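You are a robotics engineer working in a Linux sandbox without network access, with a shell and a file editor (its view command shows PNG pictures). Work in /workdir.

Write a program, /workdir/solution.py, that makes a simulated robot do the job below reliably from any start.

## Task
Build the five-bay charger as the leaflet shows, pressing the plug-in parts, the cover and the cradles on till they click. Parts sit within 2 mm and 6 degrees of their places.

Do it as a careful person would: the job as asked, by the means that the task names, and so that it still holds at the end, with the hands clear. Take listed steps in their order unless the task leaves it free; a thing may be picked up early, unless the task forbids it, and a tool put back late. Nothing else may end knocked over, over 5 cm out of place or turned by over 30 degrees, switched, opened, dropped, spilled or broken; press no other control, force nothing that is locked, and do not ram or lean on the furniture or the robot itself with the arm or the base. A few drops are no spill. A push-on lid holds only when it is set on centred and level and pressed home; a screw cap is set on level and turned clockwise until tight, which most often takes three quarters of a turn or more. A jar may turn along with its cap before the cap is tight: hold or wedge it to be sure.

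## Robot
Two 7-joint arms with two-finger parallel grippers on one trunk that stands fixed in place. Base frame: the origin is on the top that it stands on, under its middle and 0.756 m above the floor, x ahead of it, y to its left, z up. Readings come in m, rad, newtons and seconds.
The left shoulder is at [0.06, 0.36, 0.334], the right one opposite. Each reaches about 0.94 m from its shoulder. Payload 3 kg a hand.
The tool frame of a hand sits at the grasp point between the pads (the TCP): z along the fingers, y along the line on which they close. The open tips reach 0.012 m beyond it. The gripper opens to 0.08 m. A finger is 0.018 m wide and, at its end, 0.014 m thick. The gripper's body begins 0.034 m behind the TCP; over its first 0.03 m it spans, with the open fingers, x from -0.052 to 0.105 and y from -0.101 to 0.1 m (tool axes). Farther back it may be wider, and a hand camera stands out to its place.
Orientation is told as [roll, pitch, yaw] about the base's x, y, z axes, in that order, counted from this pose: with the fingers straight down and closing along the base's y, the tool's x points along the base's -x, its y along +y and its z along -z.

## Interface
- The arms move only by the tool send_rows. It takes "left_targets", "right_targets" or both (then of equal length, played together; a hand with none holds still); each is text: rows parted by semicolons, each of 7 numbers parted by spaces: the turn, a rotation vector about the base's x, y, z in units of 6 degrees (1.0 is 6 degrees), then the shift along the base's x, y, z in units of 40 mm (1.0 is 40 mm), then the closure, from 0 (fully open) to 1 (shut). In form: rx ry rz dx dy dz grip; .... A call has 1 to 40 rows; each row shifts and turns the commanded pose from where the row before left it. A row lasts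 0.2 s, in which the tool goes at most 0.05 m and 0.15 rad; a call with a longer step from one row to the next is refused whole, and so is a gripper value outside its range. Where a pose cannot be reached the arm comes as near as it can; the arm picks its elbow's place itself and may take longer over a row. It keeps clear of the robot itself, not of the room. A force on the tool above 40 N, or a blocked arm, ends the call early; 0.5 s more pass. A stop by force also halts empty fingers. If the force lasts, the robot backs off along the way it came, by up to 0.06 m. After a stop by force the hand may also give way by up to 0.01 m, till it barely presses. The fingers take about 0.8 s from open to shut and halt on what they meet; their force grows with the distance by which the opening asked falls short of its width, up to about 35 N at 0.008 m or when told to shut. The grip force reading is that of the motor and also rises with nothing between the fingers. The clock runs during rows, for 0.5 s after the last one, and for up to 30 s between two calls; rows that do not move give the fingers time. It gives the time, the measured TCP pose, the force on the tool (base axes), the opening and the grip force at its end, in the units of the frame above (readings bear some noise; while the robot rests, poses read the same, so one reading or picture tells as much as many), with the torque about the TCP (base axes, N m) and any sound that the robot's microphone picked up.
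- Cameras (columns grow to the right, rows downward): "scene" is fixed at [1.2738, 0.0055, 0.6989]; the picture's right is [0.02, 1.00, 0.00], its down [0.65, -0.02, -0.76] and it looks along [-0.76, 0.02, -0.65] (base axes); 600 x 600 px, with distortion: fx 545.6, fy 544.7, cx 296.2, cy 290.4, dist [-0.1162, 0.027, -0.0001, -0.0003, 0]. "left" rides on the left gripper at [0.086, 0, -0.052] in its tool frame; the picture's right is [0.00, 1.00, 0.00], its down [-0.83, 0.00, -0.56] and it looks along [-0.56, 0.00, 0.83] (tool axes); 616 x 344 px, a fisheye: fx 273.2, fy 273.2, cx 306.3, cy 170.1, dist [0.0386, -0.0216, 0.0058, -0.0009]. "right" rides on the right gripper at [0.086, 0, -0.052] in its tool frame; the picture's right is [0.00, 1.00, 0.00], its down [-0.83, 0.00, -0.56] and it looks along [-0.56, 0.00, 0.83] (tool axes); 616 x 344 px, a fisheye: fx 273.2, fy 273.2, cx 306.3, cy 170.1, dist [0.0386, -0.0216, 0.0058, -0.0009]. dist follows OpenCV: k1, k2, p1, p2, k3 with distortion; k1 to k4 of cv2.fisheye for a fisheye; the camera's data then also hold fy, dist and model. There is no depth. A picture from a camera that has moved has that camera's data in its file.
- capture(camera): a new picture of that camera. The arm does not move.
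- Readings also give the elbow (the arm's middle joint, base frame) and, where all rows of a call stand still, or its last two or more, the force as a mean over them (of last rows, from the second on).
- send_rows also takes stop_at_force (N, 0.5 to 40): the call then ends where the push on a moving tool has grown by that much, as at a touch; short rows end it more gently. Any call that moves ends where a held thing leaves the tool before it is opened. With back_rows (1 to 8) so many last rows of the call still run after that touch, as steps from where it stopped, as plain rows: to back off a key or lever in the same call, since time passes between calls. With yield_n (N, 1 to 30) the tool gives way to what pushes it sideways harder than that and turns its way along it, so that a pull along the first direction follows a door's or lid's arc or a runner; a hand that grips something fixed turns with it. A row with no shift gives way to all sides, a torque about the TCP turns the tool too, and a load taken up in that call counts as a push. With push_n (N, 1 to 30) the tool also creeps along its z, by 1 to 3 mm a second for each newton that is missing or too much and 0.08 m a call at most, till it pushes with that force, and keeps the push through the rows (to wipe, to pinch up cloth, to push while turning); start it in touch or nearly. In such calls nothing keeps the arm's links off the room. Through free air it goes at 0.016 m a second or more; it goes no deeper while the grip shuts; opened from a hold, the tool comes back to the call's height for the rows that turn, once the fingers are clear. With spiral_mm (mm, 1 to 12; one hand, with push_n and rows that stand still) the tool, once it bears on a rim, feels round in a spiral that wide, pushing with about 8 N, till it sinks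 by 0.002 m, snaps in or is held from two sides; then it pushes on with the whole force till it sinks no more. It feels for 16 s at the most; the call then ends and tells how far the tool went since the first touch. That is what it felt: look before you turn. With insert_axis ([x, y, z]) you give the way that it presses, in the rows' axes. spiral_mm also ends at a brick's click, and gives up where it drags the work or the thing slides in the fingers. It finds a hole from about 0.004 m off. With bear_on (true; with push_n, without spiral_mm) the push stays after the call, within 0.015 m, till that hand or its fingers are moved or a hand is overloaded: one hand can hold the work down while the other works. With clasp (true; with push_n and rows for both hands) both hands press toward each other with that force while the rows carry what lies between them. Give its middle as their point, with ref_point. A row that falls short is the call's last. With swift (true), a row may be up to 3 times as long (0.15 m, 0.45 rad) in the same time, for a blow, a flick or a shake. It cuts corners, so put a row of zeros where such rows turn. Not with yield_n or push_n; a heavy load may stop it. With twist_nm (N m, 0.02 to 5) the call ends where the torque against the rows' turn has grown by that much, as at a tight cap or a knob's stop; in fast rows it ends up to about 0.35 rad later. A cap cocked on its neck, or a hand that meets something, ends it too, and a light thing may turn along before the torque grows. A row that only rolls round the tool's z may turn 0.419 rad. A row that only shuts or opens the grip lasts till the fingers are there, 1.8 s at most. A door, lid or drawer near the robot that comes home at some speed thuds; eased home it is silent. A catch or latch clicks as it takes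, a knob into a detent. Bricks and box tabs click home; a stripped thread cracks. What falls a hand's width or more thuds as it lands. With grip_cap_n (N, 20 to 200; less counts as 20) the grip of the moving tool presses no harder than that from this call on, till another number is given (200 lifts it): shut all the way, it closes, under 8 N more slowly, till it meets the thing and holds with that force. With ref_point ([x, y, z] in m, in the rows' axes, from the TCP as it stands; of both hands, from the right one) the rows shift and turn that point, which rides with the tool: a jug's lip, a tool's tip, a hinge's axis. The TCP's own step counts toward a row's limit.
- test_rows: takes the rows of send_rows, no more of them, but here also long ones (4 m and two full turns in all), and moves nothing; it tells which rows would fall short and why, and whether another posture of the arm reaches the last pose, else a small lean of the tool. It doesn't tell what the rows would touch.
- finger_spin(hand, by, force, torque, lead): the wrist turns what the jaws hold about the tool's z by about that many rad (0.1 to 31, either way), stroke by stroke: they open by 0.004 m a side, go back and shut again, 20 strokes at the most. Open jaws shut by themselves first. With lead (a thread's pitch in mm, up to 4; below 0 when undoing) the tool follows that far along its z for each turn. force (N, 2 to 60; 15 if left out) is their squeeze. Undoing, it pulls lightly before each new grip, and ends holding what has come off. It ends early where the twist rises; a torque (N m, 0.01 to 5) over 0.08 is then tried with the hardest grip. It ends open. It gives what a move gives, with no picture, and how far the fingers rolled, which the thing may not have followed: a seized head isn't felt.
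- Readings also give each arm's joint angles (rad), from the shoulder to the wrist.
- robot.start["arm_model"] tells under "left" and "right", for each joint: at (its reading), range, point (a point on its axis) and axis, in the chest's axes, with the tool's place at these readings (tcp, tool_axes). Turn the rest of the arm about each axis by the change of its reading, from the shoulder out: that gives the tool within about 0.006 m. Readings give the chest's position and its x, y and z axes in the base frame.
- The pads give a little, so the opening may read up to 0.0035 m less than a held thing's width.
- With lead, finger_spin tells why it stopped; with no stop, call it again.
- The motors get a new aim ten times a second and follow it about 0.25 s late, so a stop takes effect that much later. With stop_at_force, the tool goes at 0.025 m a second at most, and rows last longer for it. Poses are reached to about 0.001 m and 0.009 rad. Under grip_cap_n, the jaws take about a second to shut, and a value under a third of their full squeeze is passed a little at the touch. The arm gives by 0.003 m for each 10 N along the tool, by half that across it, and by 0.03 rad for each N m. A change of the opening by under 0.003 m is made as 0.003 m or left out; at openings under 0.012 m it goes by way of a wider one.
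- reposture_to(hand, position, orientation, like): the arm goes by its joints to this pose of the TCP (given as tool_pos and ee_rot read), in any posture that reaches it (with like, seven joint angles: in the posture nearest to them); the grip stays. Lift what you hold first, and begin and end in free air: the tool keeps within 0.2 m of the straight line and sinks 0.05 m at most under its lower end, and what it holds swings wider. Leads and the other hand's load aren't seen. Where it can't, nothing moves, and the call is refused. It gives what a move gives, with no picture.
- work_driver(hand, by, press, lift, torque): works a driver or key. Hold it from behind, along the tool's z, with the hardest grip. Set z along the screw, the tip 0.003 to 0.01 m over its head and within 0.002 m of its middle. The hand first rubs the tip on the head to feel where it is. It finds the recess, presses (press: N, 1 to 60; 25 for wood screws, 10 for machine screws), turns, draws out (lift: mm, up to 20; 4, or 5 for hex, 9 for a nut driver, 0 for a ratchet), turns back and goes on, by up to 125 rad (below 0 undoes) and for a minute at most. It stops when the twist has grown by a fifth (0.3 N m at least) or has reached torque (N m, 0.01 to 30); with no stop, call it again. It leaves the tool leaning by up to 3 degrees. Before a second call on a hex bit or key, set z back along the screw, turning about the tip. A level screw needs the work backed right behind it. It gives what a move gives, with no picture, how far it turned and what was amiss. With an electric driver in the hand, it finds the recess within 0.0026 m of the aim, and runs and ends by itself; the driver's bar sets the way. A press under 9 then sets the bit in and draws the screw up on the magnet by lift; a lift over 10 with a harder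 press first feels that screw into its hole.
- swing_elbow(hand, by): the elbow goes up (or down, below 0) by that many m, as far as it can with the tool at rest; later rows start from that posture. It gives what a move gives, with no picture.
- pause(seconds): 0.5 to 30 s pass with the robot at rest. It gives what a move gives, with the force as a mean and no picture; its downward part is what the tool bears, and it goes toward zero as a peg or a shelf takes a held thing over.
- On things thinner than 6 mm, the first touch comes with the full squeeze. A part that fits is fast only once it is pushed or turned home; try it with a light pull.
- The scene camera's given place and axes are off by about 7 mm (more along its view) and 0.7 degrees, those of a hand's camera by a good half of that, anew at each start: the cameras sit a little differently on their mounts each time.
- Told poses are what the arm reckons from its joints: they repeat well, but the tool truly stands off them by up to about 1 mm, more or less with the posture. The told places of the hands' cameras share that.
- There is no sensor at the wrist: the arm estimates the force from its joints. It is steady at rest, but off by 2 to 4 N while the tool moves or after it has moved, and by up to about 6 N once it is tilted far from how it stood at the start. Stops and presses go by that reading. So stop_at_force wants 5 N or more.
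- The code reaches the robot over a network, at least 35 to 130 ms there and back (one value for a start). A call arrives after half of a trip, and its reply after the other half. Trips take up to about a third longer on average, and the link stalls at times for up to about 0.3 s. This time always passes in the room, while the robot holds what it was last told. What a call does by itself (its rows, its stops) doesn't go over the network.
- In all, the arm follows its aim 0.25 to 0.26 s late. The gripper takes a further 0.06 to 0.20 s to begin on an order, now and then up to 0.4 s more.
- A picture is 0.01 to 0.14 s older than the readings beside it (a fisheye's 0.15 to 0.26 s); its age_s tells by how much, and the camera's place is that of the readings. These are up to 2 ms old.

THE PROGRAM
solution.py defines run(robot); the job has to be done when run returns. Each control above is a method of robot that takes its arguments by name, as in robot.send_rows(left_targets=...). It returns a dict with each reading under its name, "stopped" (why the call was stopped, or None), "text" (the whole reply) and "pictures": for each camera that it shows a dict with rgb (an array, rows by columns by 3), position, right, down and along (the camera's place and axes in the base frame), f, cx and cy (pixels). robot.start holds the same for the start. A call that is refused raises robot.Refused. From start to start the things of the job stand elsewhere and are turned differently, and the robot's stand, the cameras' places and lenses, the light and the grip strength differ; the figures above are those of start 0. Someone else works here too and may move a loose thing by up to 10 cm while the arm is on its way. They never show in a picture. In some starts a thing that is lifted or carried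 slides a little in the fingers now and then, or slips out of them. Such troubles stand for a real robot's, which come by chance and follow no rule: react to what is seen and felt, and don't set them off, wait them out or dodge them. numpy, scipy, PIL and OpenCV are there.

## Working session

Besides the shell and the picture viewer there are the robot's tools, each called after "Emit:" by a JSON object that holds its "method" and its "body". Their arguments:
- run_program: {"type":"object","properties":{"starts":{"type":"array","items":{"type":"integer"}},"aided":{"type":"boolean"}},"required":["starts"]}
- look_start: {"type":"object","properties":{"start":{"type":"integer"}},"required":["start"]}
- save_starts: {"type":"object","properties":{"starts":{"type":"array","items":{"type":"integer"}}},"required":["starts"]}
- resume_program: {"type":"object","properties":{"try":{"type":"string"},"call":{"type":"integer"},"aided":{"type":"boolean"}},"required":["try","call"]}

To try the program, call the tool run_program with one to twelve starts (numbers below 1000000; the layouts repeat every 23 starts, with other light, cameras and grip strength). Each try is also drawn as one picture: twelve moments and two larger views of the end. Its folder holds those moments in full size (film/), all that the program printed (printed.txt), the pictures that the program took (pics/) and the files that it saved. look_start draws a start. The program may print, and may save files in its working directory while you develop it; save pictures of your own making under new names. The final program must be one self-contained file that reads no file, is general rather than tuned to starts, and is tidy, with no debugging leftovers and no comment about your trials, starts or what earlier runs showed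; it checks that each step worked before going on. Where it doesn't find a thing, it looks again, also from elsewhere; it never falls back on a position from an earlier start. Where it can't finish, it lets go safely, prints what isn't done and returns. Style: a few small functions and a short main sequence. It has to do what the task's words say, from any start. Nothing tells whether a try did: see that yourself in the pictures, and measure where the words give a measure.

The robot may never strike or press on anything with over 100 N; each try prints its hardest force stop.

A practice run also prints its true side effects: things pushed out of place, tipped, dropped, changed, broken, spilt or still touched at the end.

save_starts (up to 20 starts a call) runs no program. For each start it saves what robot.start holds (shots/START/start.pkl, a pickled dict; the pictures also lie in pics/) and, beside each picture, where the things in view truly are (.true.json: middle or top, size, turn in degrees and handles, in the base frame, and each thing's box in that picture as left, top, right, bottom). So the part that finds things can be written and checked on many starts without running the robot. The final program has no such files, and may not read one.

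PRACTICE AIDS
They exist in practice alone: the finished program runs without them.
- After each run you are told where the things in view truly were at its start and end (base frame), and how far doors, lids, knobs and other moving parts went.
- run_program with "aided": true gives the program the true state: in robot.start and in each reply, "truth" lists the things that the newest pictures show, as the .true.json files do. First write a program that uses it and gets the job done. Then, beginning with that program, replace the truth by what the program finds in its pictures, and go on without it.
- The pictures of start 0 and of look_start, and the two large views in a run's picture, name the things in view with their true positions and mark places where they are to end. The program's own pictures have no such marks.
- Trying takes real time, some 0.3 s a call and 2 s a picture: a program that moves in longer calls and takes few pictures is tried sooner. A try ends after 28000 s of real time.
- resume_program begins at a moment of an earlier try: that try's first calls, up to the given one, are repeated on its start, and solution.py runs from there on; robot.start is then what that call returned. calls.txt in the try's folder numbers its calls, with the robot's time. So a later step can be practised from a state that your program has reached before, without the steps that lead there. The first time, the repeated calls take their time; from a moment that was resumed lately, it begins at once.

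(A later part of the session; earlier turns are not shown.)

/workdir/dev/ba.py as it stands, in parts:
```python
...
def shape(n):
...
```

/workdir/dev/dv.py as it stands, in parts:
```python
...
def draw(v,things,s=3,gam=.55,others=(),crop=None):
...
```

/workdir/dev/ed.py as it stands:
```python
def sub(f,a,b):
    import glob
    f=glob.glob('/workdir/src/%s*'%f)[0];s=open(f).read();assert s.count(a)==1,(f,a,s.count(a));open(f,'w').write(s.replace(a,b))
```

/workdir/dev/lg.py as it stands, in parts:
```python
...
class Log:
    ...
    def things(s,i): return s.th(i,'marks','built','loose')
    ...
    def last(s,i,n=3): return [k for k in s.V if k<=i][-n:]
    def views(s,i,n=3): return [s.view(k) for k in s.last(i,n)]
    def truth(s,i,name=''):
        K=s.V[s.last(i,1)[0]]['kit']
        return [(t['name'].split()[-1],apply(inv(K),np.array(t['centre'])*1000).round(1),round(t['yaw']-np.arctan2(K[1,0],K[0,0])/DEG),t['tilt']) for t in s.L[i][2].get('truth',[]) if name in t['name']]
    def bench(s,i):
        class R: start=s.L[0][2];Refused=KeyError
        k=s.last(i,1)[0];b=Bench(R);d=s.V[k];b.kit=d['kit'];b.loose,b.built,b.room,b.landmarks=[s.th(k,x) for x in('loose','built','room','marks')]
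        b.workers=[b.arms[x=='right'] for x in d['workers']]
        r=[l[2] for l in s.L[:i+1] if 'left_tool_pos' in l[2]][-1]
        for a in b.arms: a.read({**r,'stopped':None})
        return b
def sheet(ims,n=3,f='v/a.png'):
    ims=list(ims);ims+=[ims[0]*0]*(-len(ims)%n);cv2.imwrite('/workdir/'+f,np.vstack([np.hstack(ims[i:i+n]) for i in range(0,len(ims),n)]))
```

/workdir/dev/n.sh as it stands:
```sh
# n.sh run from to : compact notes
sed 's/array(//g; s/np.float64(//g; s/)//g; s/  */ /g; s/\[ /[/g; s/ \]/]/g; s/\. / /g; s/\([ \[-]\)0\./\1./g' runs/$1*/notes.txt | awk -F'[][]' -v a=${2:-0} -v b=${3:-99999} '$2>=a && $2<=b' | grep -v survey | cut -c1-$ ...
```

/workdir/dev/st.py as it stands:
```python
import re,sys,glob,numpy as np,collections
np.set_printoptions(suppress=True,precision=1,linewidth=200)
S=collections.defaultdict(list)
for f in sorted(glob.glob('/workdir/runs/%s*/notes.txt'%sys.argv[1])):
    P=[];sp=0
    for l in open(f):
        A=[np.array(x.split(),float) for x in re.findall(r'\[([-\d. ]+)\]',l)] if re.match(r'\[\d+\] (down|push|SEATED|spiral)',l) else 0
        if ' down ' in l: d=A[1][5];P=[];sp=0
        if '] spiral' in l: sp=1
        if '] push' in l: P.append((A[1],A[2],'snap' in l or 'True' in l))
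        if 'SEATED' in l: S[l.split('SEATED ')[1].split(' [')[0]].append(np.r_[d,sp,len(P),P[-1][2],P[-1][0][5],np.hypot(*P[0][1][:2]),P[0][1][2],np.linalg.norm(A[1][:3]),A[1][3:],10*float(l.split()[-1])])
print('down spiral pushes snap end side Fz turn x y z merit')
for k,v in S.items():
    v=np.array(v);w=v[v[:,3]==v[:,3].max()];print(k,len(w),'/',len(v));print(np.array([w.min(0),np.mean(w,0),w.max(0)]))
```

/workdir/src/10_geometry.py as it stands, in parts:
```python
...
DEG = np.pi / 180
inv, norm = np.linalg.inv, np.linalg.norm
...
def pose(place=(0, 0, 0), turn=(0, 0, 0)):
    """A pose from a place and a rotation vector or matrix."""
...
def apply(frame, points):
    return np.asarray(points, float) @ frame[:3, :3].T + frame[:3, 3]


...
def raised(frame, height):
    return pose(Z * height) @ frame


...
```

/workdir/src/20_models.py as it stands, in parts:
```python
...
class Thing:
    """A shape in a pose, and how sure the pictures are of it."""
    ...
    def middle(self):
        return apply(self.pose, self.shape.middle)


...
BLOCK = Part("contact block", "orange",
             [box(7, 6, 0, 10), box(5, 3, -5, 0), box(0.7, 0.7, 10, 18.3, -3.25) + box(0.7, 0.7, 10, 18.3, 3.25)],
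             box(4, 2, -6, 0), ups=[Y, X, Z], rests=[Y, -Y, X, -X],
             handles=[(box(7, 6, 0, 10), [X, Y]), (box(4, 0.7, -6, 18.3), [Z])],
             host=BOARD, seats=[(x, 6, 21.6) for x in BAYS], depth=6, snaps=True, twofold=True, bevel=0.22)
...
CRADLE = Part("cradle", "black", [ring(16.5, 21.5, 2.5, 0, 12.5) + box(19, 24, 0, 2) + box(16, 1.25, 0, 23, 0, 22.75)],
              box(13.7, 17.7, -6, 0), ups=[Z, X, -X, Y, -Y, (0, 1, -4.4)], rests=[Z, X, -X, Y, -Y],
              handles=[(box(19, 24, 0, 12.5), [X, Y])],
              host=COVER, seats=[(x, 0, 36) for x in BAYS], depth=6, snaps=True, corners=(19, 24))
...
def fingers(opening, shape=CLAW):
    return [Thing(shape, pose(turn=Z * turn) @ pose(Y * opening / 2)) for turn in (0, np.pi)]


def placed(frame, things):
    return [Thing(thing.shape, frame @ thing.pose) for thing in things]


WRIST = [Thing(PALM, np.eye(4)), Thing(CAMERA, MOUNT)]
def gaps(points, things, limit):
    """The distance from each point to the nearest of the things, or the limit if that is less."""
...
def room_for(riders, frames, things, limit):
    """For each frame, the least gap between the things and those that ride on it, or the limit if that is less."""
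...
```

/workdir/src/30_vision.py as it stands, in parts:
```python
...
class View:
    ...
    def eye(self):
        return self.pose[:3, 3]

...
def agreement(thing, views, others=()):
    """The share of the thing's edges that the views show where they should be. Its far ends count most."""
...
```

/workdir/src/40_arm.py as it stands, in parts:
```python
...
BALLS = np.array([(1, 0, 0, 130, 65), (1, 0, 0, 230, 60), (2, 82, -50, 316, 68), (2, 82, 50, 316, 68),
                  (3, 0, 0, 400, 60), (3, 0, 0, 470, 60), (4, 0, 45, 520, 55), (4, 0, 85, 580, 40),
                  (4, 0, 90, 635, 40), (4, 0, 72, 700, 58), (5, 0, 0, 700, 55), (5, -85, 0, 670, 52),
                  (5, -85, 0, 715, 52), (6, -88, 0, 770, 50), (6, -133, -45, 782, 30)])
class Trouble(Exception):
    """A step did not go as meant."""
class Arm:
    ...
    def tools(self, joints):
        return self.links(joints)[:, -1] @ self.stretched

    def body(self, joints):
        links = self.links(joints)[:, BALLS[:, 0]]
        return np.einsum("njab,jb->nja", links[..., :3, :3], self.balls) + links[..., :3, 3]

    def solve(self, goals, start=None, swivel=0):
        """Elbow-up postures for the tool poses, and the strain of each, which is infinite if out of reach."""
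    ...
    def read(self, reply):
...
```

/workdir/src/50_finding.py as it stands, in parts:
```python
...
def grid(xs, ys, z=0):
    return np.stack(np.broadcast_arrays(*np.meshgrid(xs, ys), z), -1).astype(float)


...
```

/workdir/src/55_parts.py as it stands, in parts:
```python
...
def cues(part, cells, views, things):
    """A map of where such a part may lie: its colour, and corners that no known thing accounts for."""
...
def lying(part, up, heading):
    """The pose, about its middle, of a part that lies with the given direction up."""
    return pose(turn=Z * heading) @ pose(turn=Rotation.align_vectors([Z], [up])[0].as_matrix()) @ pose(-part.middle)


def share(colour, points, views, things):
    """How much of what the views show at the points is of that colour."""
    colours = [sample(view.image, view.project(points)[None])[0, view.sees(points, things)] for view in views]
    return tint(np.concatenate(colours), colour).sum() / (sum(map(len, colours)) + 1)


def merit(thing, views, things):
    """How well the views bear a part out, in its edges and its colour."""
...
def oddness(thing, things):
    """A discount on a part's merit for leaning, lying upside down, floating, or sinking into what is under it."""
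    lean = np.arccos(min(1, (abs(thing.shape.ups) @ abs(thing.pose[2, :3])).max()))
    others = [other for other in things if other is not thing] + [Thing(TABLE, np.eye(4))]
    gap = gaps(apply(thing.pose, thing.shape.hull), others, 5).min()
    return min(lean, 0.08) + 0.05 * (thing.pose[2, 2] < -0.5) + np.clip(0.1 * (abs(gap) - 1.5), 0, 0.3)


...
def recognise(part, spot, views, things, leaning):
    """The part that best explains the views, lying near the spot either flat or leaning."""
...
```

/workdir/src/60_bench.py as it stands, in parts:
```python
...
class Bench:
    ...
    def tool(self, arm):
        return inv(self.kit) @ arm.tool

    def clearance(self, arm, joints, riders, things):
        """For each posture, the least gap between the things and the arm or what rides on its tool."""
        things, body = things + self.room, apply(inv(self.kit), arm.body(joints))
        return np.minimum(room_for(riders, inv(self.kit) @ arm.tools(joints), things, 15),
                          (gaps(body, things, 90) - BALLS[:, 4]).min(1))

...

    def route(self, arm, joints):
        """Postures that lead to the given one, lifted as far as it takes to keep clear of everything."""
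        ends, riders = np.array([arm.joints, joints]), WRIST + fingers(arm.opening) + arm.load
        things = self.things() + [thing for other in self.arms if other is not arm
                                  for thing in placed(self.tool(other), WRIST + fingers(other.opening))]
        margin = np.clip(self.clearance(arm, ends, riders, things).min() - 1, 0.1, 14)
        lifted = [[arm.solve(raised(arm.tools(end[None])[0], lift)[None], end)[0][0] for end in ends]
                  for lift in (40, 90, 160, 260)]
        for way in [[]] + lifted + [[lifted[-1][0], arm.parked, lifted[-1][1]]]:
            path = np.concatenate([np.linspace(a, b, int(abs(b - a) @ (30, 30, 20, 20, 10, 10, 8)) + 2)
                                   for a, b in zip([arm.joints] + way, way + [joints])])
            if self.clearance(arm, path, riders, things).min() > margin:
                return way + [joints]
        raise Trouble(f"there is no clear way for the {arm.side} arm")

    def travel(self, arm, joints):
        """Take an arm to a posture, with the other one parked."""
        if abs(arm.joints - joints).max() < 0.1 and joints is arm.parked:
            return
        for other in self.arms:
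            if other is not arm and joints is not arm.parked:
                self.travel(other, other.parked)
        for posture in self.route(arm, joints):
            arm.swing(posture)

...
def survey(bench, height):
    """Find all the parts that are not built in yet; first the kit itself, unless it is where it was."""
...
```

Emit:
{"method": "run_program", "body": {"starts": [2,5,7,8,14,15], "aided": true}}

```text
start 2: the program ran to its end; ended at 1081 s after 692 calls; force stops 0; side effects: none; picture: runs/015_start2/film.png
truly, at the start (base frame, m): power inlet middle [0.319, -0.054, 0.014], turned -104.0 degrees; ballast bar middle [0.304, 0.062, 0.012], turned 149.0 degrees; ballast bar middle [0.614, 0.405, 0.012], turned 112.0 degrees; charger circuit board middle [0.511, 0.169, 0.019], turned 51.0 degrees; contact block middle [0.818, 0.252, 0.004], turned 78.0 degrees; contact block middle [0.734, 0.218, 0.013], turned -156.0 degrees; contact block middle [0.754, 0.373, 0.014], turned -98.0 degrees; contact block middle [0.796, 0.158, 0.004], turned -106.0 degrees; contact block middle [0.77, 0.255, 0.013], turned 41.0 degrees; controller module middle [0.734, 0.421, 0.014], turned -72.0 degrees; charger cover middle [0.421, 0.207, 0.021], turned -125.0 degrees; charger cradle middle [0.546, -0.036, 0.022], turned -38.0 degrees; charger cradle middle [0.446, -0.097, 0.022], turned 51.0 degrees; charger cradle middle [0.46, -0.181, 0.018], turned 69.0 degrees; charger cradle middle [0.269, 0.003, 0.022], turned -42.0 degrees; charger cradle middle [0.401, -0.018, 0.022], turned -138.0 degrees
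truly, at the end (base frame, m): power inlet middle [0.66, 0.204, 0.019], turned 51.0 degrees; contact block middle [0.579, 0.114, 0.036], turned 51.0 degrees; contact block middle [0.521, 0.042, 0.036], turned -129.0 degrees; contact block middle [0.55, 0.078, 0.036], turned 50.0 degrees; contact block middle [0.608, 0.149, 0.036], turned -129.0 degrees; contact block middle [0.637, 0.185, 0.036], turned -129.0 degrees; charger cover middle [0.584, 0.11, 0.033], turned 51.0 degrees; charger cradle middle [0.641, 0.181, 0.053], turned 51.0 degrees; charger cradle middle [0.584, 0.11, 0.053], turned 51.0 degrees; charger cradle middle [0.613, 0.146, 0.053], turned 51.0 degrees; charger cradle middle [0.555, 0.074, 0.053], turned 51.0 degrees; charger cradle middle [0.526, 0.038, 0.053], turned 51.0 degrees
Setback: the circuit board slipped out of the fingers.
The charger is built.

start 5: the program ran to its end; ended at 1832 s after 1026 calls; force stops 0; side effects: none; picture: runs/015_start5/film.png
truly, at the start (base frame, m): power inlet middle [0.336, -0.004, 0.009], turned -88.0 degrees; ballast bar middle [0.3, 0.102, 0.007], turned -23.0 degrees; ballast bar middle [0.678, 0.367, 0.007], turned -139.0 degrees; charger circuit board middle [0.55, 0.161, 0.014], turned 38.0 degrees; contact block middle [0.809, 0.244, 0.008], turned 70.0 degrees; contact block middle [0.839, 0.21, 0.008], turned 106.0 degrees; contact block middle [0.608, 0.153, 0.008], turned -141.0 degrees; contact block middle [0.773, 0.139, 0.008], turned -18.0 degrees; contact block middle [0.762, 0.309, 0.008], turned -131.0 degrees; controller module middle [0.89, 0.349, 0.0], turned 29.0 degrees; charger cover middle [0.498, 0.227, 0.016], turned 38.0 degrees; charger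 cradle middle [0.568, -0.033, 0.016], turned -11.0 degrees; charger cradle middle [0.372, -0.124, 0.016], turned 111.0 degrees; charger cradle middle [0.411, -0.178, 0.011], turned -52.0 degrees; charger cradle middle [0.412, 0.004, 0.016], turned 38.0 degrees; charger cradle middle [0.24, -0.022, 0.015], turned 161.0 degrees
truly, at the end (base frame, m): power inlet middle [0.701, 0.162, 0.014], turned 39.0 degrees; charger circuit board middle [0.607, 0.088, 0.019], turned 38.0 degrees; contact block middle [0.567, 0.064, 0.03], turned 38.0 degrees; charger cover middle [0.606, 0.087, 0.028], turned 38.0 degrees; charger cradle middle [0.679, 0.144, 0.048], turned 38.0 degrees; charger cradle middle [0.606, 0.087, 0.048], turned 38.0 degrees; charger cradle middle [0.412, -0.179, 0.011], turned -52.0 degrees; charger cradle middle [0.534, 0.03, 0.048], turned 38.0 degrees; charger cradle middle [0.642, 0.116, 0.048], turned 38.0 degrees
Setback: no camera can be brought to look there.
Setback: no camera can be brought to look there.
Setback: no camera can be brought to look there.
Setback: no camera can be brought to look there.
Setback: no camera can be brought to look there.
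Setback: no camera can be brought to look there.
Setback: no camera can be brought to look there.
Setback: no camera can be brought to look there.
Setback: no camera can be brought to look there.
Stopped, as a cradle could not be built in. Not built in: 1 cradle.

start 7: the program ran to its end; ended at 1354 s after 808 calls; force stops 0; side effects: none; picture: runs/015_start7/film.png
truly, at the start (base frame, m): power inlet middle [0.46, 0.02, 0.006], turned 19.0 degrees; ballast bar middle [0.407, 0.105, 0.004], turned 22.0 degrees; ballast bar middle [0.727, 0.329, 0.004], turned 74.0 degrees; charger circuit board middle [0.605, 0.159, 0.011], turned 36.0 degrees; contact block middle [0.911, 0.174, 0.005], turned 40.0 degrees; contact block middle [0.727, 0.238, 0.005], turned -76.0 degrees; contact block middle [0.905, 0.277, 0.005], turned 8.0 degrees; contact block middle [0.778, 0.169, 0.005], turned -153.0 degrees; contact block middle [0.849, 0.233, 0.005], turned -19.0 degrees; controller module middle [0.84, 0.327, 0.006], turned 128.0 degrees; charger cover middle [0.556, 0.227, 0.013], turned 36.0 degrees; charger cradle middle [0.541, -0.062, 0.014], turned -31.0 degrees; charger cradle middle [0.409, -0.181, 0.01], turned -156.0 degrees; charger cradle middle [0.408, -0.042, 0.014], turned 89.0 degrees; charger cradle middle [0.641, -0.044, 0.009], turned 112.0 degrees; charger cradle middle [0.316, 0.069, 0.014], turned 66.0 degrees
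truly, at the end (base frame, m): power inlet middle [0.758, 0.154, 0.011], turned 36.0 degrees; contact block middle [0.656, 0.088, 0.028], turned 36.0 degrees; contact block middle [0.582, 0.035, 0.028], turned -144.0 degrees; contact block middle [0.619, 0.062, 0.028], turned 36.0 degrees; charger cover middle [0.66, 0.083, 0.025], turned 36.0 degrees; charger cradle middle [0.585, 0.029, 0.045], turned 36.0 degrees; charger cradle middle [0.622, 0.056, 0.045], turned 36.0 degrees; charger cradle middle [0.66, 0.083, 0.045], turned 36.0 degrees; charger cradle middle [0.734, 0.137, 0.045], turned 36.0 degrees; charger cradle middle [0.697, 0.11, 0.045], turned 36.0 degrees
The charger is built.

start 8: the program ran to its end; ended at 1152 s after 738 calls; force stops 0; side effects: none; picture: runs/015_start8/film.png
truly, at the start (base frame, m): power inlet middle [0.311, 0.092, 0.014], turned 7.0 degrees; ballast bar middle [0.427, 0.123, 0.012], turned 130.0 degrees; ballast bar middle [0.63, 0.397, 0.012], turned 109.0 degrees; charger circuit board middle [0.559, 0.232, 0.019], turned 55.0 degrees; contact block middle [0.799, 0.388, 0.013], turned -119.0 degrees; contact block middle [0.682, 0.362, 0.013], turned 71.0 degrees; contact block middle [0.645, 0.487, 0.013], turned 151.0 degrees; contact block middle [0.824, 0.32, 0.013], turned -8.0 degrees; contact block middle [0.735, 0.343, 0.013], turned 98.0 degrees; controller module middle [0.77, 0.208, 0.009], turned -49.0 degrees; charger cover middle [0.49, 0.281, 0.02], turned 55.0 degrees; charger cradle middle [0.655, 0.085, 0.021], turned -147.0 degrees; charger cradle middle [0.325, -0.007, 0.021], turned 120.0 degrees; charger cradle middle [0.508, -0.076, 0.021], turned 153.0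 degrees; charger cradle middle [0.486, 0.063, 0.021], turned 55.0 degrees; charger cradle middle [0.408, -0.015, 0.021], turned 163.0 degrees
truly, at the end (base frame, m): power inlet middle [0.705, 0.276, 0.019], turned 55.0 degrees; contact block middle [0.63, 0.181, 0.035], turned 55.0 degrees; contact block middle [0.577, 0.106, 0.035], turned -125.0 degrees; contact block middle [0.603, 0.143, 0.035], turned 55.0 degrees; contact block middle [0.656, 0.219, 0.035], turned -125.0 degrees; charger cover middle [0.635, 0.178, 0.032], turned 55.0 degrees; charger cradle middle [0.582, 0.103, 0.052], turned 55.0 degrees; charger cradle middle [0.609, 0.14, 0.052], turned 55.0 degrees; charger cradle middle [0.688, 0.253, 0.052], turned 55.0 degrees; charger cradle middle [0.635, 0.178, 0.052], turned 55.0 degrees; charger cradle middle [0.662, 0.216, 0.052], turned 55.0 degrees
The charger is built.

start 14: the program ran to its end; ended at 1318 s after 831 calls; force stops 0; side effects: none; picture: runs/015_start14/film.png
truly, at the start (base frame, m): power inlet middle [0.58, -0.022, 0.008], turned -124.0 degrees; ballast bar middle [0.363, 0.123, 0.011], turned -151.0 degrees; ballast bar middle [0.726, 0.333, 0.011], turned 38.0 degrees; charger circuit board middle [0.553, 0.177, 0.018], turned 34.0 degrees; contact block middle [0.814, 0.27, 0.012], turned 76.0 degrees; contact block middle [0.791, 0.226, 0.012], turned -180.0 degrees; contact block middle [0.709, 0.4, 0.012], turned 89.0 degrees; contact block middle [0.879, 0.157, 0.003], turned 22.0 degrees; contact block middle [0.79, 0.118, 0.004], turned -145.0 degrees; controller module middle [0.928, 0.236, 0.013], turned -84.0 degrees; charger cover middle [0.506, 0.247, 0.02],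 turned 34.0 degrees; charger cradle middle [0.443, 0.007, 0.02], turned 154.0 degrees; charger cradle middle [0.289, -0.021, 0.02], turned -101.0 degrees; charger cradle middle [0.382, -0.153, 0.018], turned -111.0 degrees; charger cradle middle [0.254, 0.064, 0.02], turned 37.0 degrees; charger cradle middle [0.442, -0.088, 0.02], turned 165.0 degrees
truly, at the end (base frame, m): power inlet middle [0.705, 0.167, 0.018], turned 34.0 degrees; contact block middle [0.564, 0.078, 0.034], turned -146.0 degrees; contact block middle [0.526, 0.052, 0.034], turned -146.0 degrees; contact block middle [0.678, 0.156, 0.034], turned 34.0 degrees; contact block middle [0.602, 0.104, 0.034], turned 34.0 degrees; contact block middle [0.64, 0.13, 0.034], turned -146.0 degrees; charger cover middle [0.605, 0.099, 0.032], turned 34.0 degrees; charger cradle middle [0.681, 0.151, 0.052], turned 34.0 degrees; charger cradle middle [0.605, 0.099, 0.052], turned 35.0 degrees; charger cradle middle [0.529, 0.048, 0.052], turned 34.0 degrees; charger cradle middle [0.567, 0.073, 0.052], turned 34.0 degrees; charger cradle middle [0.643, 0.125, 0.052], turned 34.0 degrees
Setback: the contact block slipped out of the fingers.
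Setback: the cradle slipped out of the fingers.
The charger is built.

start 15: the program ran to its end; ended at 541 s after 341 calls; force stops 0; side effects: none; picture: runs/015_start15/film.png
truly, at the start (base frame, m): power inlet middle [0.276, 0.122, 0.007], turned 125.0 degrees; ballast bar middle [0.375, 0.097, 0.004], turned 174.0 degrees; ballast bar middle [0.735, 0.325, 0.004], turned 36.0 degrees; charger circuit board middle [0.558, 0.174, 0.012], turned 32.0 degrees; contact block middle [0.738, 0.209, 0.005], turned 163.0 degrees; contact block middle [0.834, 0.116, -0.004], turned 19.0 degrees; contact block middle [0.915, 0.184, -0.003], turned -145.0 degrees; contact block middle [0.798, 0.155, 0.005], turned -7.0 degrees; contact block middle [0.836, 0.194, 0.005], turned -54.0 degrees; controller module middle [0.766, 0.414, 0.006], turned -155.0 degrees; charger cover middle [0.542, 0.257, 0.013], turned -145.0 degrees; charger cradle middle [0.495, -0.057, 0.014], turned -145.0 degrees; charger cradle middle [0.439, -0.086, 0.014], turned 118.0 degrees; charger cradle middle [0.349, -0.158, 0.01], turned 162.0 degrees; charger cradle middle [0.244, 0.04, 0.014], turned 123.0 degrees; charger cradle middle [0.674, 0.064, 0.014], turned 122.0 degrees
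truly, at the end (base frame, m): power inlet middle [0.71, 0.161, 0.012], turned 33.0 degrees; charger circuit board middle [0.608, 0.096, 0.017], turned 33.0 degrees; contact block middle [0.527, 0.051, 0.028], turned -147.0 degrees; contact block middle [0.834, 0.116, -0.004], turned 19.0 degrees; contact block middle [0.915, 0.184, -0.003], turned -145.0 degrees; contact block middle [0.643, 0.126, 0.028], turned -147.0 degrees; contact block middle [0.836, 0.194, 0.005], turned -54.0 degrees; controller module middle [0.594, 0.074, 0.023], turned -147.0 degrees; charger cover middle [0.542, 0.257, 0.013], turned -145.0 degrees; charger cradle middle [0.495, -0.057, 0.014], turned -145.0 degrees; charger cradle middle [0.44, -0.086, 0.014], turned 118.0 degrees; charger cradle middle [0.349, -0.158, 0.009], turned 161.0 degrees; charger cradle middle [0.244, 0.04, 0.014], turned 123.0 degrees; charger cradle middle [0.674, 0.064, 0.014], turned 122.0 degrees; charger base middle [0.608, 0.095, 0.009], turned 33.0 degrees; charger kit pallet middle [0.568, 0.159, -0.001], turned 32.0 degrees
Setback: the ballast bar no longer lies where it was.
Setback: there is no clear way for the right arm.
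Setback: there is no clear way for the right arm.
Setback: there is no clear way for the right arm.
A contact block has clicked in, but may not sit straight.
Setback: there is no clear way for the right arm.
Setback: there is no clear way for the right arm.
Setback: there is no clear way for the right arm.
Setback: there is no clear way for the right arm.
Setback: there is no clear way for the right arm.
Setback: there is no clear way for the right arm.
Setback: there is no clear way for the right arm.
Setback: there is no clear way for the right arm.
Setback: there is no clear way for the right arm.
Stopped, as a contact block could not be built in. Not built in: 3 contact block, 1 cover, 5 cradle.
```

```bash
cd /workdir; python3 dev/st.py 015; grep -h "leant\|REFUSED\|pop\|thud" runs/015*/notes.txt | cut -c1-200 | head -20; bash dev/n.sh 015_start15 300 345 220; bash dev/n.sh 015_start5 0 2000 200 | grep -B6 -m2 TROUBLE; grep survey runs/015_start5/notes.txt | sed 's/array(//g; s/np.float64(//g; s/)//g; s/  */ /g' | cut -c1-900 | head -3
```

```text
down spiral pushes snap end side Fz turn x y z merit
power inlet 6 / 6
[[-0.7  0.   1.   0.  -0.8  1.3  0.   1.1 -0.2 -0.6 -0.2  6.3]
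 [-0.2  0.   1.   0.  -0.3  1.8  1.4  1.7  0.1 -0.3 -0.1  6.7]
 [ 0.   0.   1.   0.   0.1  2.5  3.   2.1  0.3 -0.1 -0.1  7. ]]
ballast bar 12 / 12
[[-0.1  0.   1.   0.  -0.3  0.   0.   0.1 -0.4 -0.4  0.4  7.4]
 [ 0.3  0.   1.   0.   0.2  1.6  1.6  0.2  0.  -0.3  0.5  7.8]
 [ 0.8  0.   1.   0.   0.8  3.   2.7  0.4  0.5 -0.1  0.6  8.2]]
circuit board 6 / 6
[[ 0.1  0.   1.   0.   0.1  0.7  0.1  0.1  0.1 -0.4  0.   6.5]
 [ 0.3  0.   1.   0.   0.3  1.7  1.7  0.2  0.3 -0.3  0.1  7. ]
 [ 0.5  0.   1.   0.   0.5  3.2  3.4  0.6  0.5 -0.   0.3  7.5]]
controller module 7 / 7
[[ 4.2  1.   1.   1.  -2.8  1.1 30.3  1.1 -0.3 -0.7  0.3  4.9]
 [ 4.6  1.   1.1  1.  -0.8  2.8 31.4  2.6 -0.  -0.   0.5  5.6]
 [ 5.1  1.   2.   1.   0.5  4.2 32.3  7.3  0.2  0.2  1.2  6.3]]
contact block 26 / 26
[[ 0.8  0.   1.   1.  -4.   0.8 29.6  0.2 -0.1 -0.  -0.   5.9]
 [ 2.4  0.3  1.   1.  -0.2  2.9 31.2  0.8  0.1  0.1  0.3  6.5]
 [ 5.5  1.   1.   1.   0.8  5.5 33.4  1.6  0.5  0.2  0.6  7.3]]
cover 5 / 5
[[ 0.8  0.   1.   1.  -0.9  3.9 30.2  0.4 -0.3 -0.7 -0.1  5.8]
 [ 1.5  0.   1.   1.   0.1  4.3 31.5  1.   0.3 -0.2  0.1  6. ]
 [ 2.2  0.   1.   1.   0.7  4.6 32.1  3.   1.   0.1  0.4  6.3]]
cradle 24 / 24
[[ 1.   0.   1.   1.  -0.4  0.5 29.8  0.1 -1.2 -0.2  0.7  5.1]
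 [ 2.6  0.2  1.   1.   0.7  3.6 31.5  0.5 -0.2 -0.1  1.   7.1]
 [ 5.9  1.   1.   1.   1.7  8.9 33.4  1.1  0.4  0.1  1.4  8.3]]
[368] REFUSED reposture_to it found no way there; nothing moved
[432] REFUSED reposture_to it found no way there; nothing moved
[534] REFUSED reposture_to it found no way there; nothing moved
[259] REFUSED reposture_to it found no way there; nothing moved
[315] REFUSED reposture_to it found no way there; nothing moved
[385] REFUSED reposture_to it found no way there; nothing moved
[465] REFUSED reposture_to it found no way there; nothing moved
[300] gripped 14.0 13.0 [.29 .07 .49] [.4 1 1.6]
[305] load [0 .01 .01 -.26 .09 -.34] .63 13.0 T[.8 -.1 .] 0
[305] line [.03 .14 .03 -.53 -.28 -12.21] .84
[307] load [0 .01 -.01 .02 -.02 .02] .65 13.0 T[-.1 -.1 -.4] 0
[307] line [.02 .1 .15 .75 -.13 .33] .84
[308] set [.04 -.1 -.15 -1.11 -.31 .98] [-.2 .5 .8]
[317] inspect contact block [-181.04 100.33 6.91] 16 ([-180.6, 100.1, 6.], .67
[317] plan 9.54 right 14.0 [3 0 -14.] twist 0 tilt [50, 40, 40] [46 6 21.6] [0 0 1.]
[321] last look [.04 -.02 .03 -.41 -.16 .12] .85 .67 90
[323] gripped 14.0 12.6 [-.34 .29 -.28] [-2.2 .5 -1.6]
[328] load [-0 -0 0 -.06 -.1 -.11] .45 12.6 T[-1.4 0 .3] -0
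[328] line [.26 -.05 -.06 -1.62 -.28 -12.29] .7
[330] load [0 -0 -0 -.01 -.05 -.03] .55 12.6 T[-.7 .2 .1] -0
[330] line [-.23 .09 .46 .62 .17 1.21] .76
[332] load [.01 -0 -.01 .01 .01 .] .48 12.6 T[-.7 .4 -.2] -0
[332] line [-.15 .09 -.01 .61 .44 -.39] .71
[334] load [-.01 -0 .01 0 -.08 -.01] .52 12.6 T[-1 -.4 .5] 1
[334] line [.28 -.21 -0 -.6 .18 .18] .74
[335] TEXT ["stopped in row 13 (right hand: the force on the tool changed by as much as was asked; the commanded pose now lies on the row's line, as far along as the tool got"]
[335] down [-.2 -.09 .03 1.22 .43 3.47] [-1.2 -1.2 -.2] 
[336] TEXT ['heard: snap']
[337] push [.8 -.38 -.12 .42 .03 -.03] [1 2.7 29.7] True [-.19 -.16 -1.]
[339] TROUBLE there is no clear way for the right arm
[341] TROUBLE there is no clear way for the right arm
[341] TROUBLE there is no clear way for the right arm
[341] TROUBLE there is no clear way for the right arm
[341] TROUBLE there is no clear way for the right arm
[341] TROUBLE there is no clear way for the right arm
[341] TROUBLE there is no clear way for the right arm
[341] TROUBLE there is no clear way for the right arm
[341] TROUBLE there is no clear way for the right arm
[341] TROUBLE there is no clear way for the right arm
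[341] TROUBLE there is no clear way for the right arm
[341] TROUBLE there is no clear way for the right arm
[341] time 764.97 147.53
[906] spiral [.13 -.65 .22 -1.6 -.69 2.49] [.8 .8 -.7]
[907] TEXT ['heard: snap']
[908] push [-.33 -1.24 .2 -.8 -.49 .89] [1.2 2.8 30.4] True [-.23 .1 -1.]
[917] SEATED cradle [-.97 -.31 -.01 -.39 -.1 .72] .62
[923] inspect cradle [-506.18 -183.39 14.99] 16
[929] inspect cradle [-506.18 -183.39 14.99] 130 ([-627., -319., 10.], .59
[929] TROUBLE no camera can be brought to look there
[929] TROUBLE no camera can be brought to look there
[61] survey ('circuit board', [ 0., 93., 12.], 0.73 ('cover', [ 0., 177., 14.], 0.68 ('cradle', [-105., -71., 14.], 0.67 ('cradle', [-316., -21., 14.], 0.67 ('cradle', [-205., 54., 9.], 0.54 ('cradle', [-356., 141., 12.], 0.5 ('power inlet', [-269., 95., 7.], 0.77 ('contact block', [258., -47., 6.], 0.6 ('contact block', [255., -1., 6.], 0.59 ('contact block', [162., -62., 6.], 0.58 ('contact block', [259., 79., 6.], 0.57 ('contact block', [41., 50., 6.], 0.57 ('ballast bar', [228., 176., 5.], 0.76 ('ballast bar', [-232., 201., 5.], 0.67 ('controller module', [384., 30., -2.], 0.55
[645] survey ('cradle', [-258., 6., 14.], 0.65 ('cradle', [-105., -70., 14.], 0.61 ('cradle', [-316., -21., 14.], 0.59 ('cradle', [-357., 141., 12.], 0.53
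[727] survey ('cradle', [-258., 6., 14.], 0.62 ('cradle', [-316., -21., 14.], 0.6 ('cradle', [-357., 141., 12.], 0.52
```

```bash
cd /workdir; cat > /tmp/a.py <<'E'
exec(open('/workdir/dev/lg.py').read())
L=Log('015_start15');b=L.bench(339);a=b.arms[1];print([(l[0]) for l in L.L[334:]])
b.built.append(Thing(BLOCK,BLOCK.seats[3]))
print(b.tool(a).round(2),a.joints,a.opening)
R=WRIST+fingers(a.opening)
def why(j):
    out=[]
    for t in b.things()+b.room:
        r=room_for(R,inv(b.kit)@a.tools(j),[t],15).min();g=(gaps(apply(inv(b.kit),a.body(j)),[t],90)-BALLS[:,4]).min()
        if min(r,g)<14: out.append((t.shape.name,round(r,1),round(g,1)))
    return out
print(why(a.joints[None]))
for lift in (40,90,160,260):
    j=a.solve(raised(a.tools(a.joints[None])[0],lift)[None],a.joints)[0][0];print(lift,j,why(np.linspace(a.joints,j,20)),why(np.linspace(j,a.parked,50)))
print(why(a.parked[None]),b.arms[0].joints)
E
python3 /tmp/a.py | sed 's/np.float64//g; s/[()]//g'
```

```text
['capture', 'send_rows', 'send_rows', 'reposture_to', 'send_rows', 'send_rows', 'send_rows', 'send_rows']
[[ 0.01 -1.    0.01 43.77]
 [-0.76 -0.    0.65 -6.65]
 [-0.65 -0.01 -0.76 69.28]
 [ 0.    0.    0.    1.  ]] [ 0.34  1.08  0.32  1.19  0.51  1.   -1.95] 17.6
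[]
40 [ 0.33  1.    0.32  1.22  0.51  1.04 -1.92] [] ["space off the table's corner", 15.0, 1.4]
90 [ 0.32  0.92  0.33  1.25  0.51  1.09 -1.88] [] ["space off the table's corner", 15.0, 1.6]
160 [ 0.31  0.82  0.33  1.23  0.51  1.17 -1.82] [] ["space off the table's corner", 15.0, 1.8]
260 [ 0.31  0.75  0.34  1.12  0.49  1.33 -1.71] [] ["space off the table's corner", 15.0, 2.8]
[] [ 0.04 -0.3  -0.03  1.5  -0.01  1.94  0.01]
```

```bash
cd /workdir; python3 - <<'E'
exec(open('dev/ed.py').read())
s=open('src/60_bench.py').read()
sub('60',s[s.index('    def route'):s.index('    def travel')],'''    def route(self, arm, joints):
        """Postures that lead to the given one, lifted or swerving as far as it takes to keep clear of everything."""
        ends, riders = np.array([arm.joints, joints]), WRIST + fingers(arm.opening) + arm.load
        things = self.things() + [thing for other in self.arms if other is not arm
                                  for thing in placed(self.tool(other), WRIST + fingers(other.opening))]
        margin, options = self.clearance(arm, ends, riders, things).min() - 1, []
        lifted = [[arm.solve(raised(arm.tools(end[None])[0], lift)[None], end)[0][0] for end in ends]
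                  for lift in (40, 90, 160, 260)]
        detours = [np.mean(lifted[2], 0) + np.eye(7)[0] * swerve for swerve in (0.25, -0.25)] + [arm.parked]
        for way in [[]] + lifted + [[lifted[2][0], detour, lifted[2][1]] for detour in detours]:
            path = np.concatenate([np.linspace(a, b, int(abs(b - a) @ (30, 30, 20, 20, 10, 10, 8)) + 2)
                                   for a, b in zip([arm.joints] + way, way + [joints])])
            room = self.clearance(arm, path, riders, things)
            if room.min() > max(margin, 1):
                return way + [joints]
            if room.min() > min(margin, 1):
                options.append((((15 - room) ** 3).sum(), way))
        if not options:
            raise Trouble(f"there is no clear way for the {arm.side} arm")
        return min(options, key=lambda option: option[0])[1] + [joints]

''')
E
cat dev/insp.py; grep -h "survey\|inspect cradle" runs/015_start{2,5,7,8,14,15}/notes.txt | sed 's/array(//g; s/np.float64(//g; s/)//g; s/  */ /g; s/contact //g; s/\.,/,/g' | sed "s/('\(circuit\|cover\|power\|block\|ballast\|controller\)[^(]*//g; s/('cradle', //g" | cut -c1-200
```

```text
# replay all inspections of logged runs
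exec(open('/workdir/dev/lg.py').read())
import re
def note(*a): pass
def cmp(th,G,i):
    P=G.truth(i,th.shape.name.split()[-1])
    if not P: return 'NOTRUTH',None
    p=min(P,key=lambda p:norm(p[1]-th.middle));m=360/len(th.shape.twins)
    dy=(np.arctan2(th.pose[1,0],th.pose[0,0])/DEG-p[2]+m/2)%m-m/2 if abs(th.pose[2,0])<.8 else 0;dt=np.arccos(np.clip(th.pose[2,2],-1,1))/DEG-p[3]
    bad=norm(th.middle-p[1])>2.5 or abs(dy)>4 or abs(dt)>3
    return '%.2f'%th.merit+('!![%s dy%.0f dt%.0f t%d]'%((th.middle-p[1]).round(1),dy,dt,p[3]) if bad else ''),bad
for run in sys.argv[1:]:
    only=[int(x) for x in run.split(':')[1:]];G=Log(run.split(':')[0]);print('\n==',run,end=' ');t=time.time()
    for l in open(G.dir+'/notes.txt'):
        m=re.match(r'\[(\d+)\] inspect ([a-z ]+) \[(.*?)\] (\d+)',l)
        if m and (not only or int(m[1]) in only):
            i=int(m[1]);b=G.bench(i);b.views=lambda *a:G.views(i)
            F=inspect(b,SH[m[2]],np.array(m[3].split(),float),int(m[4]),0)
            o=[cmp(f,G,i) for f in F];print((str(i) if not o or any(x[1] for x in o) else '')+m[2].split()[-1][:2]+(','.join(x[0] for x in o).lstrip('0') or 'NONE'),end=' ',flush=True)
        m=re.match(r'\[(\d+)\] survey',l)
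        if m and (not only or int(m[1]) in only):
            i=int(m[1]);b=G.bench(i);ks=G.last(i,15);b.views=lambda *a:[G.view(ks.pop(0)) for _ in range(3)]
            k=max(j for j in range(i) if G.L[j][1].get('camera')=='scene');p=G.pic(k)
            survey(b,View(p,inv(find_kit(View(p,told_pose(p)))[1])@told_pose(p)))
            print('SURVEY',i,[p.name for p in NAMES.values() if b.missing(p)],*[f.shape.name.split()[-1][:2]+min((cmp(f,G,j) for j in G.last(i,15)),key=lambda o:2 if o[1] is None else o[1])[0].lstrip('0') for f in b.loose],end=' | ',flush=True)
    print('%.0fs'%(time.time()-t),end='')
[61] survey [-282, 177, 14.], 0.79 [-248, -23, 14.], 0.74 [-215, 61, 14.], 0.7 [-138, -62, 14.], 0.68 [-305, -87, 11.], 0.55 
[543] inspect cradle [-138.08 -62.34 14.4 ] 16 ([-137.8, -62.8, 14.5], 0.58
[573] inspect cradle [-215.09 61.08 14.41] 16 ([-215.3, 61.4, 14.4], 0.74
[605] inspect cradle [-248.12 -23.02 14.42] 16 ([-248.2, -23.1, 14.1], 0.6
[637] inspect cradle [-305.21 -86.63 10.54] 16 ([-304.7, -86.9, 10.6], 0.55
[667] inspect cradle [-281.78 176.96 14.36] 16 ([-282. , 177.6, 14.3], 0.56
[61] survey [-105, -71, 14.], 0.67 [-316, -21, 14.], 0.67 [-205, 54, 9.], 0.54 [-356, 141, 12.], 0.5 
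[609] inspect cradle [0. 0. 0.] 130 ([-104.9, -70.7, 14.4], 0.58
[645] survey [-258, 6, 14.], 0.65 [-105, -70, 14.], 0.61 [-316, -21, 14.], 0.59 [-357, 141, 12.], 0.53
[651] inspect cradle [-105.4 -70.36 14.36] 16 ([-104.9, -71. , 14.4], 0.55
[691] inspect cradle [0. 0. 0.] 130
[727] survey [-258, 6, 14.], 0.62 [-316, -21, 14.], 0.6 [-357, 141, 12.], 0.52
[733] inspect cradle [-257.59 5.99 14.39] 16 ([-257.9, 5.8, 14.6], 0.76
[769] inspect cradle [0. 0. 0.] 130
[805] survey [-316, -21, 14.], 0.59 [-357, 140, 12.], 0.5
[811] inspect cradle [-316.07 -20.86 14.49] 16 ([-316.5, -21.1, 14.2], 0.63
[847] inspect cradle [0. 0. 0.] 130
[883] survey [-506, -183, 15.], 0.56 [-357, 141, 12.], 0.53
[891] inspect cradle [-356.86 140.66 12.13] 16 ([-356.9, 140.7, 12.3], 0.48
[923] inspect cradle [-506.18 -183.39 14.99] 16
[929] inspect cradle [-506.18 -183.39 14.99] 130 ([-627, -319, 10.], 0.59
[965] survey [-491, -184, 15.], 0.53
[971] inspect cradle [-491.49 -183.68 15. ] 16
[977] inspect cradle [-491.49 -183.68 15. ] 130 ([-614.5, -293.2, 10. ], 0.58
[1013] survey [-490, -183, 15.], 0.54
[1019] inspect cradle [-489.79 -183.08 15.01] 16
[1025] inspect cradle [-489.79 -183.08 15.01] 130 ([-613.2, -292.7, 10. ], 0.57
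[61] survey [-287, 189, 14.], 0.84 [-277, 45, 14.], 0.78 [-181, -48, 14.], 0.68 [-358, -69, 11.], 0.55 
[633] inspect cradle [0. 0. 0.] 130 ([-90.1, -92.6, 8.9], 0.66
[639] inspect cradle [-90.07 -92.57 8.93] 16 ([-89.7, -92.5, 8.9], 0.48
[671] inspect cradle [-181.48 -48.2 14.44] 16 ([-181.2, -49. , 13.9], 0.76
[703] inspect cradle [-277.08 45.05 14.41] 16 ([-277.1, 44.9, 14.4], 0.7
[743] inspect cradle [-287.05 188.94 14.39] 16 ([-286.9, 188.8, 14.5], 0.68
[779] inspect cradle [-357.75 -68.85 10.88] 16 ([-358.5, -69.4, 10.5], 0.64
[61] survey [-289, 74, 14.], 0.68 [-281, -43, 14.], 0.65 [-330, 147, 14.], 0.64 [-180, 55, 14.], 0.62 [-65, -70, 14.], 0.61 
[577] inspect cradle [-65.33 -70.49 14.36] 16 ([-64.9, -71.5, 14.2], 0.61
[613] inspect cradle [-180.13 55.27 14.38] 16 ([-180. , 54.8, 14.3], 0.78
[649] inspect cradle [-281.16 -42.6 14.41] 16 ([-281. , -42.8, 14.5], 0.65
[681] inspect cradle [-288.85 74.41 14.38] 16 ([-289. , 73.7, 14.4], 0.74
[711] inspect cradle [-329.66 146.74 14.32] 16 ([-330. , 145.9, 14.5], 0.76
[61] survey [-330, 77, 14.], 0.79 [-187, 14, 14.], 0.76 [-311, 167, 14.], 0.74 [-241, -63, 14.], 0.67 [-327, -84, 11.], 0.6 
[619] inspect cradle [-187.01 14.03 14.45] 16 ([-187.2, 14. , 14.4], 0.69
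[649] inspect cradle [-241.48 -63.5 14.43] 16 ([-240.9, -64.7, 14.4], 0.77
[679] inspect cradle [-326.91 -84.11 11.15] 16 ([-326.7, -85.1, 11.1], 0.61
[694] inspect cradle [-46. 0. 36.] 130
[730] survey [-330, 77, 14.], 0.76 [-311, 167, 14.], 0.71 [-277, -88, 10.], 0.59
[736] inspect cradle [-276.65 -87.54 10.15] 16 ([-276.2, -88.7, 10.6], 0.66
[768] inspect cradle [-329.9 76.99 14.43] 16 ([-330.1, 76.8, 14.5], 0.69
[806] inspect cradle [-311.04 166.76 14.38] 16 ([-311.6, 166.9, 14.1], 0.7
[61] survey [-337, 148, 14.], 0.74 [-178, -68, 14.], 0.72 [ 39, -62, 14.], 0.71 [-240, -63, 14.], 0.7 [-355, -75, 10.], 0.68 
```

```bash
cd /workdir; python3 - <<'E'
s=open('dev/insp.py').read()
a=s[s.index("            k=max(j for j in range(i)"):s.index("            print('SURVEY'")]
s=s.replace(a,"            survey(b,0)\n").replace("ks=G.last(i,15);","ks=G.last(i,15);ks=ks[:3]+ks;")
open('dev/insp.py','w').write(s)
E
cat > /tmp/a.py <<'E'
exec(open('/workdir/dev/lg.py').read())
L=Log('015_start5');i=883;V=L.views(i,15);b=L.bench(i);b.loose=[]
T={tuple((t[1]/20).round()):t for k in L.last(i,15) for t in L.truth(k,'cradle') if t[1][0]<-150};print(list(T.values()))
c=[t for t in T.values() if t[1][1]<-50][0][1]
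cells=grid(np.arange(-500, 460, 2), np.arange(-200, 330, 2))+Z*6
cue=cues(CRADLE,cells,V,b.things()+b.room[:1])
VV=sorted(V,key=lambda v:norm(v.eye-c))[:4];print([v.eye.round() for v in VV])
ims=[draw(v,[],3,1,crop=(c,150)) for v in VV]
top=np.hstack(ims);m=cv2.resize((np.clip(cue,0,1)*255).astype(np.uint8)[::-1],(584,344))
cv2.imwrite('v/a.png',np.vstack([top,np.hstack([V[7].picture['rgb'][...,::-1],cv2.cvtColor(m,cv2.COLOR_GRAY2BGR)])]))
E
python3 /tmp/a.py
```

```text
[('cradle', array([-319. ,  -88.5,    8. ]), -90, 27), ('cradle', array([-357.1,  141.2,   12. ]), 122, 25)]
[array([-241.,   18.,  213.]), array([-345.,   92.,  213.]), array([-241.,   92.,  215.]), array([-151.,   93.,  213.])]
```

View /workdir/v/a.png

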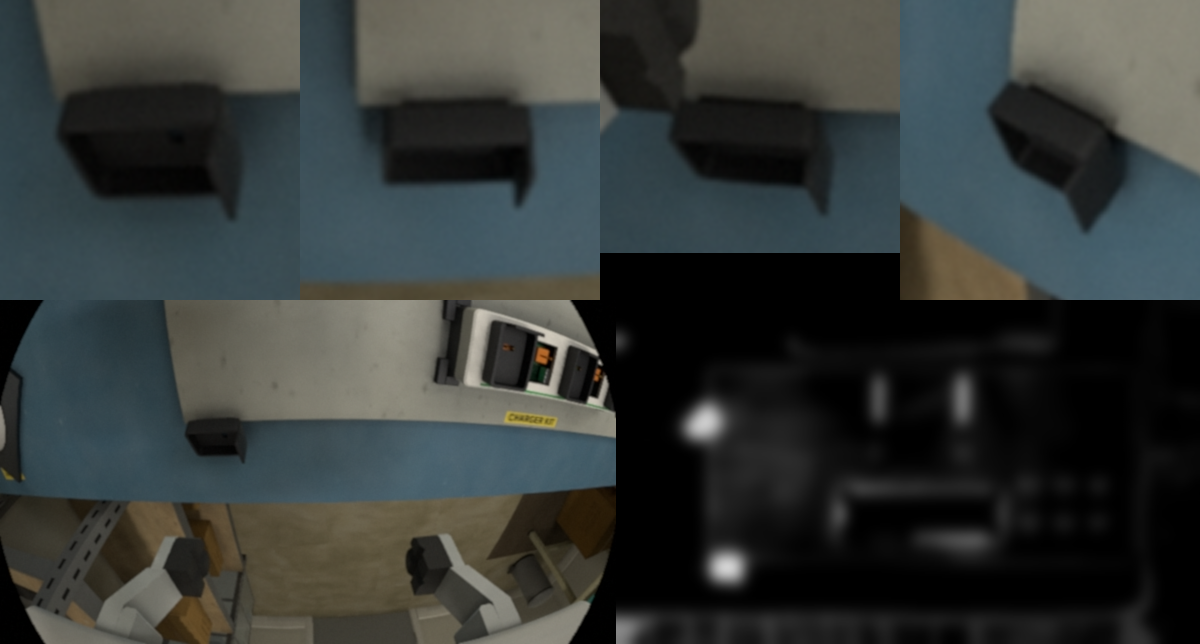

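```bash
cd /workdir; cat > /tmp/a.py <<'E'
exec(open('/workdir/dev/lg.py').read())
L=Log('015_start5');i=883;V=L.views(i,15);b=L.bench(i);b.loose=[];T=b.things()+b.room[:1]
c=np.array([-319,-88.5,8.])
cells=grid(np.arange(-400, -250, 2), np.arange(-150, 0, 2))+Z*1.25
cue=cues(CRADLE,cells,V,T);spot=cells[np.unravel_index(cue.argmax(),cue.shape)];print(spot,np.ptp(CRADLE.boxes[0,2]))
cells=grid(np.arange(-400, -250, 2), np.arange(-150, 0, 2))+Z*6.25
cue=cues(CRADLE,cells,V,T);spot=cells[np.unravel_index(cue.argmax(),cue.shape)];print(spot)
def show(t):
    ins=apply(t.pose, CRADLE.points + 0.2 * CRADLE.faces.sum(1))[::3]
    print(t.middle.round(1),t.pose[:3,2].round(2),t.pose[:3,1].round(2),'m %.2f all %.2f agr %.2f share %.2f odd %.2f'%(t.merit,merit(t,V,T),agreement(t,V,T),share('black',ins,V,T),oddness(t,T)),[round(agreement(t,[v],T),1) for v in V])
_s=settle
def settle(*a):
    t=_s(*a);show(t);return t
recognise(CRADLE,spot,V,T,False);print();recognise(CRADLE,spot,V,T,True);print()
VV=sorted(V,key=lambda v:norm(v.eye-c))[:4]
t=settle(CRADLE,pose(c,X*27*DEG)@lying(CRADLE,Z,-90*DEG),VV,T,True)
sheet([draw(v,[t],4,.6,crop=(c,150)) for v in VV],4)
E
python3 /tmp/a.py | sed 's/np.float64//g; s/[()]//g; s/0\././g'
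```

```text
[-32.    -86.      1.25] 12.5
[-318.    -82.      6.25]
[-318.2  -74.5   14.4] [-.  .  1.] [1.   .07 .  ] m .31 all .29 agr .29 share .62 odd .00 [.0, .0, .3, .2, .4, .1, .3, .2, .4, .0, .0, .0, .0, .3, .3]
[-318.5  -79.9    9.4] [ .22  .02 -.97] [.97 .08 .22] m .21 all .28 agr .28 share .70 odd .05 [.0, .0, .2, .2, .2, .4, .3, .2, .4, .0, .0, .0, .0, .2, .5]
[-313.4  -75.1   14.4] [. . 1.] [-1.    .09  .  ] m .24 all .22 agr .22 share .61 odd .00 [.0, .0, .2, .1, .3, .2, .2, .1, .3, .0, .0, .0, .0, .2, .2]
[-317.8  -78.8    9.3] [-.22  .02 -.98] [-.97  .09  .22] m .20 all .26 agr .26 share .68 odd .06 [.0, .0, .2, .1, .3, .3, .3, .3, .2, .0, .0, .0, .0, .2, .3]
[-317.6  -96.8    8.8] [-.    .22 -.98] [-.02  .98  .22] m .19 all .24 agr .25 share .59 odd .06 [.0, .0, .3, .1, .2, .6, .2, .3, .2, .0, .0, .0, .0, .2, .3]
[-317.2  -89.8   1. ] [-.14 -.99 -.  ] [ .99 -.14  .  ] m .28 all .29 agr .30 share .56 odd .00 [.0, .0, .2, .5, .3, .6, .2, .2, .3, .0, .0, .0, .0, .4, .3]

[-318.6  -87.2    9.7] [-.01 -.43  .9 ] [1.   .01 .01] m .50 all .50 agr .50 share .84 odd .08 [.0, .0, .5, .3, .6, .3, .5, .6, .6, .0, .0, .0, .0, .3, .3]
[-318.7  -87.1    9.6] [-.01 -.42  .91] [1.   .03 .02] m .47 all .47 agr .47 share .85 odd .08 [.0, .0, .5, .3, .5, .4, .5, .5, .6, .0, .0, .0, .0, .3, .3]
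[-318.2  -82.9   13.8] [ .09 -.5   .86] [.23 .85 .47] m .32 all .33 agr .33 share .81 odd .08 [.0, .0, .4, .3, .6, .3, .4, .2, .4, .0, .0, .0, .0, .1, .2]
[-313.5  -79.9   17.6] [ .   -.5   .87] [-.13  .86  .49] m .08 all .31 agr .31 share .79 odd .29 [.0, .0, .3, .2, .4, .1, .3, .2, .5, .0, .0, .0, .0, .2, .2]
[-318.7  -86.9    9.8] [-.01 -.42  .91] [1.   .05 .04] m .44 all .45 agr .45 share .85 odd .08 [.0, .0, .5, .3, .5, .3, .5, .5, .6, .0, .0, .0, .0, .3, .3]
[-315.9  -8.7    9.7] [-.27 -.02  .96] [-.96 -.07 -.27] m -.04 all .26 agr .26 share .73 odd .32 [.0, .0, .3, .1, .2, .2, .2, .3, .3, .0, .0, .0, .0, .3, .2]

[-318.6  -87.2    9.7] [-.01 -.43  .9 ] [1.   .01 .02] m .50 all .49 agr .49 share .84 odd .08 [.0, .0, .5, .3, .6, .3, .5, .5, .6, .0, .0, .0, .0, .3, .3]
```

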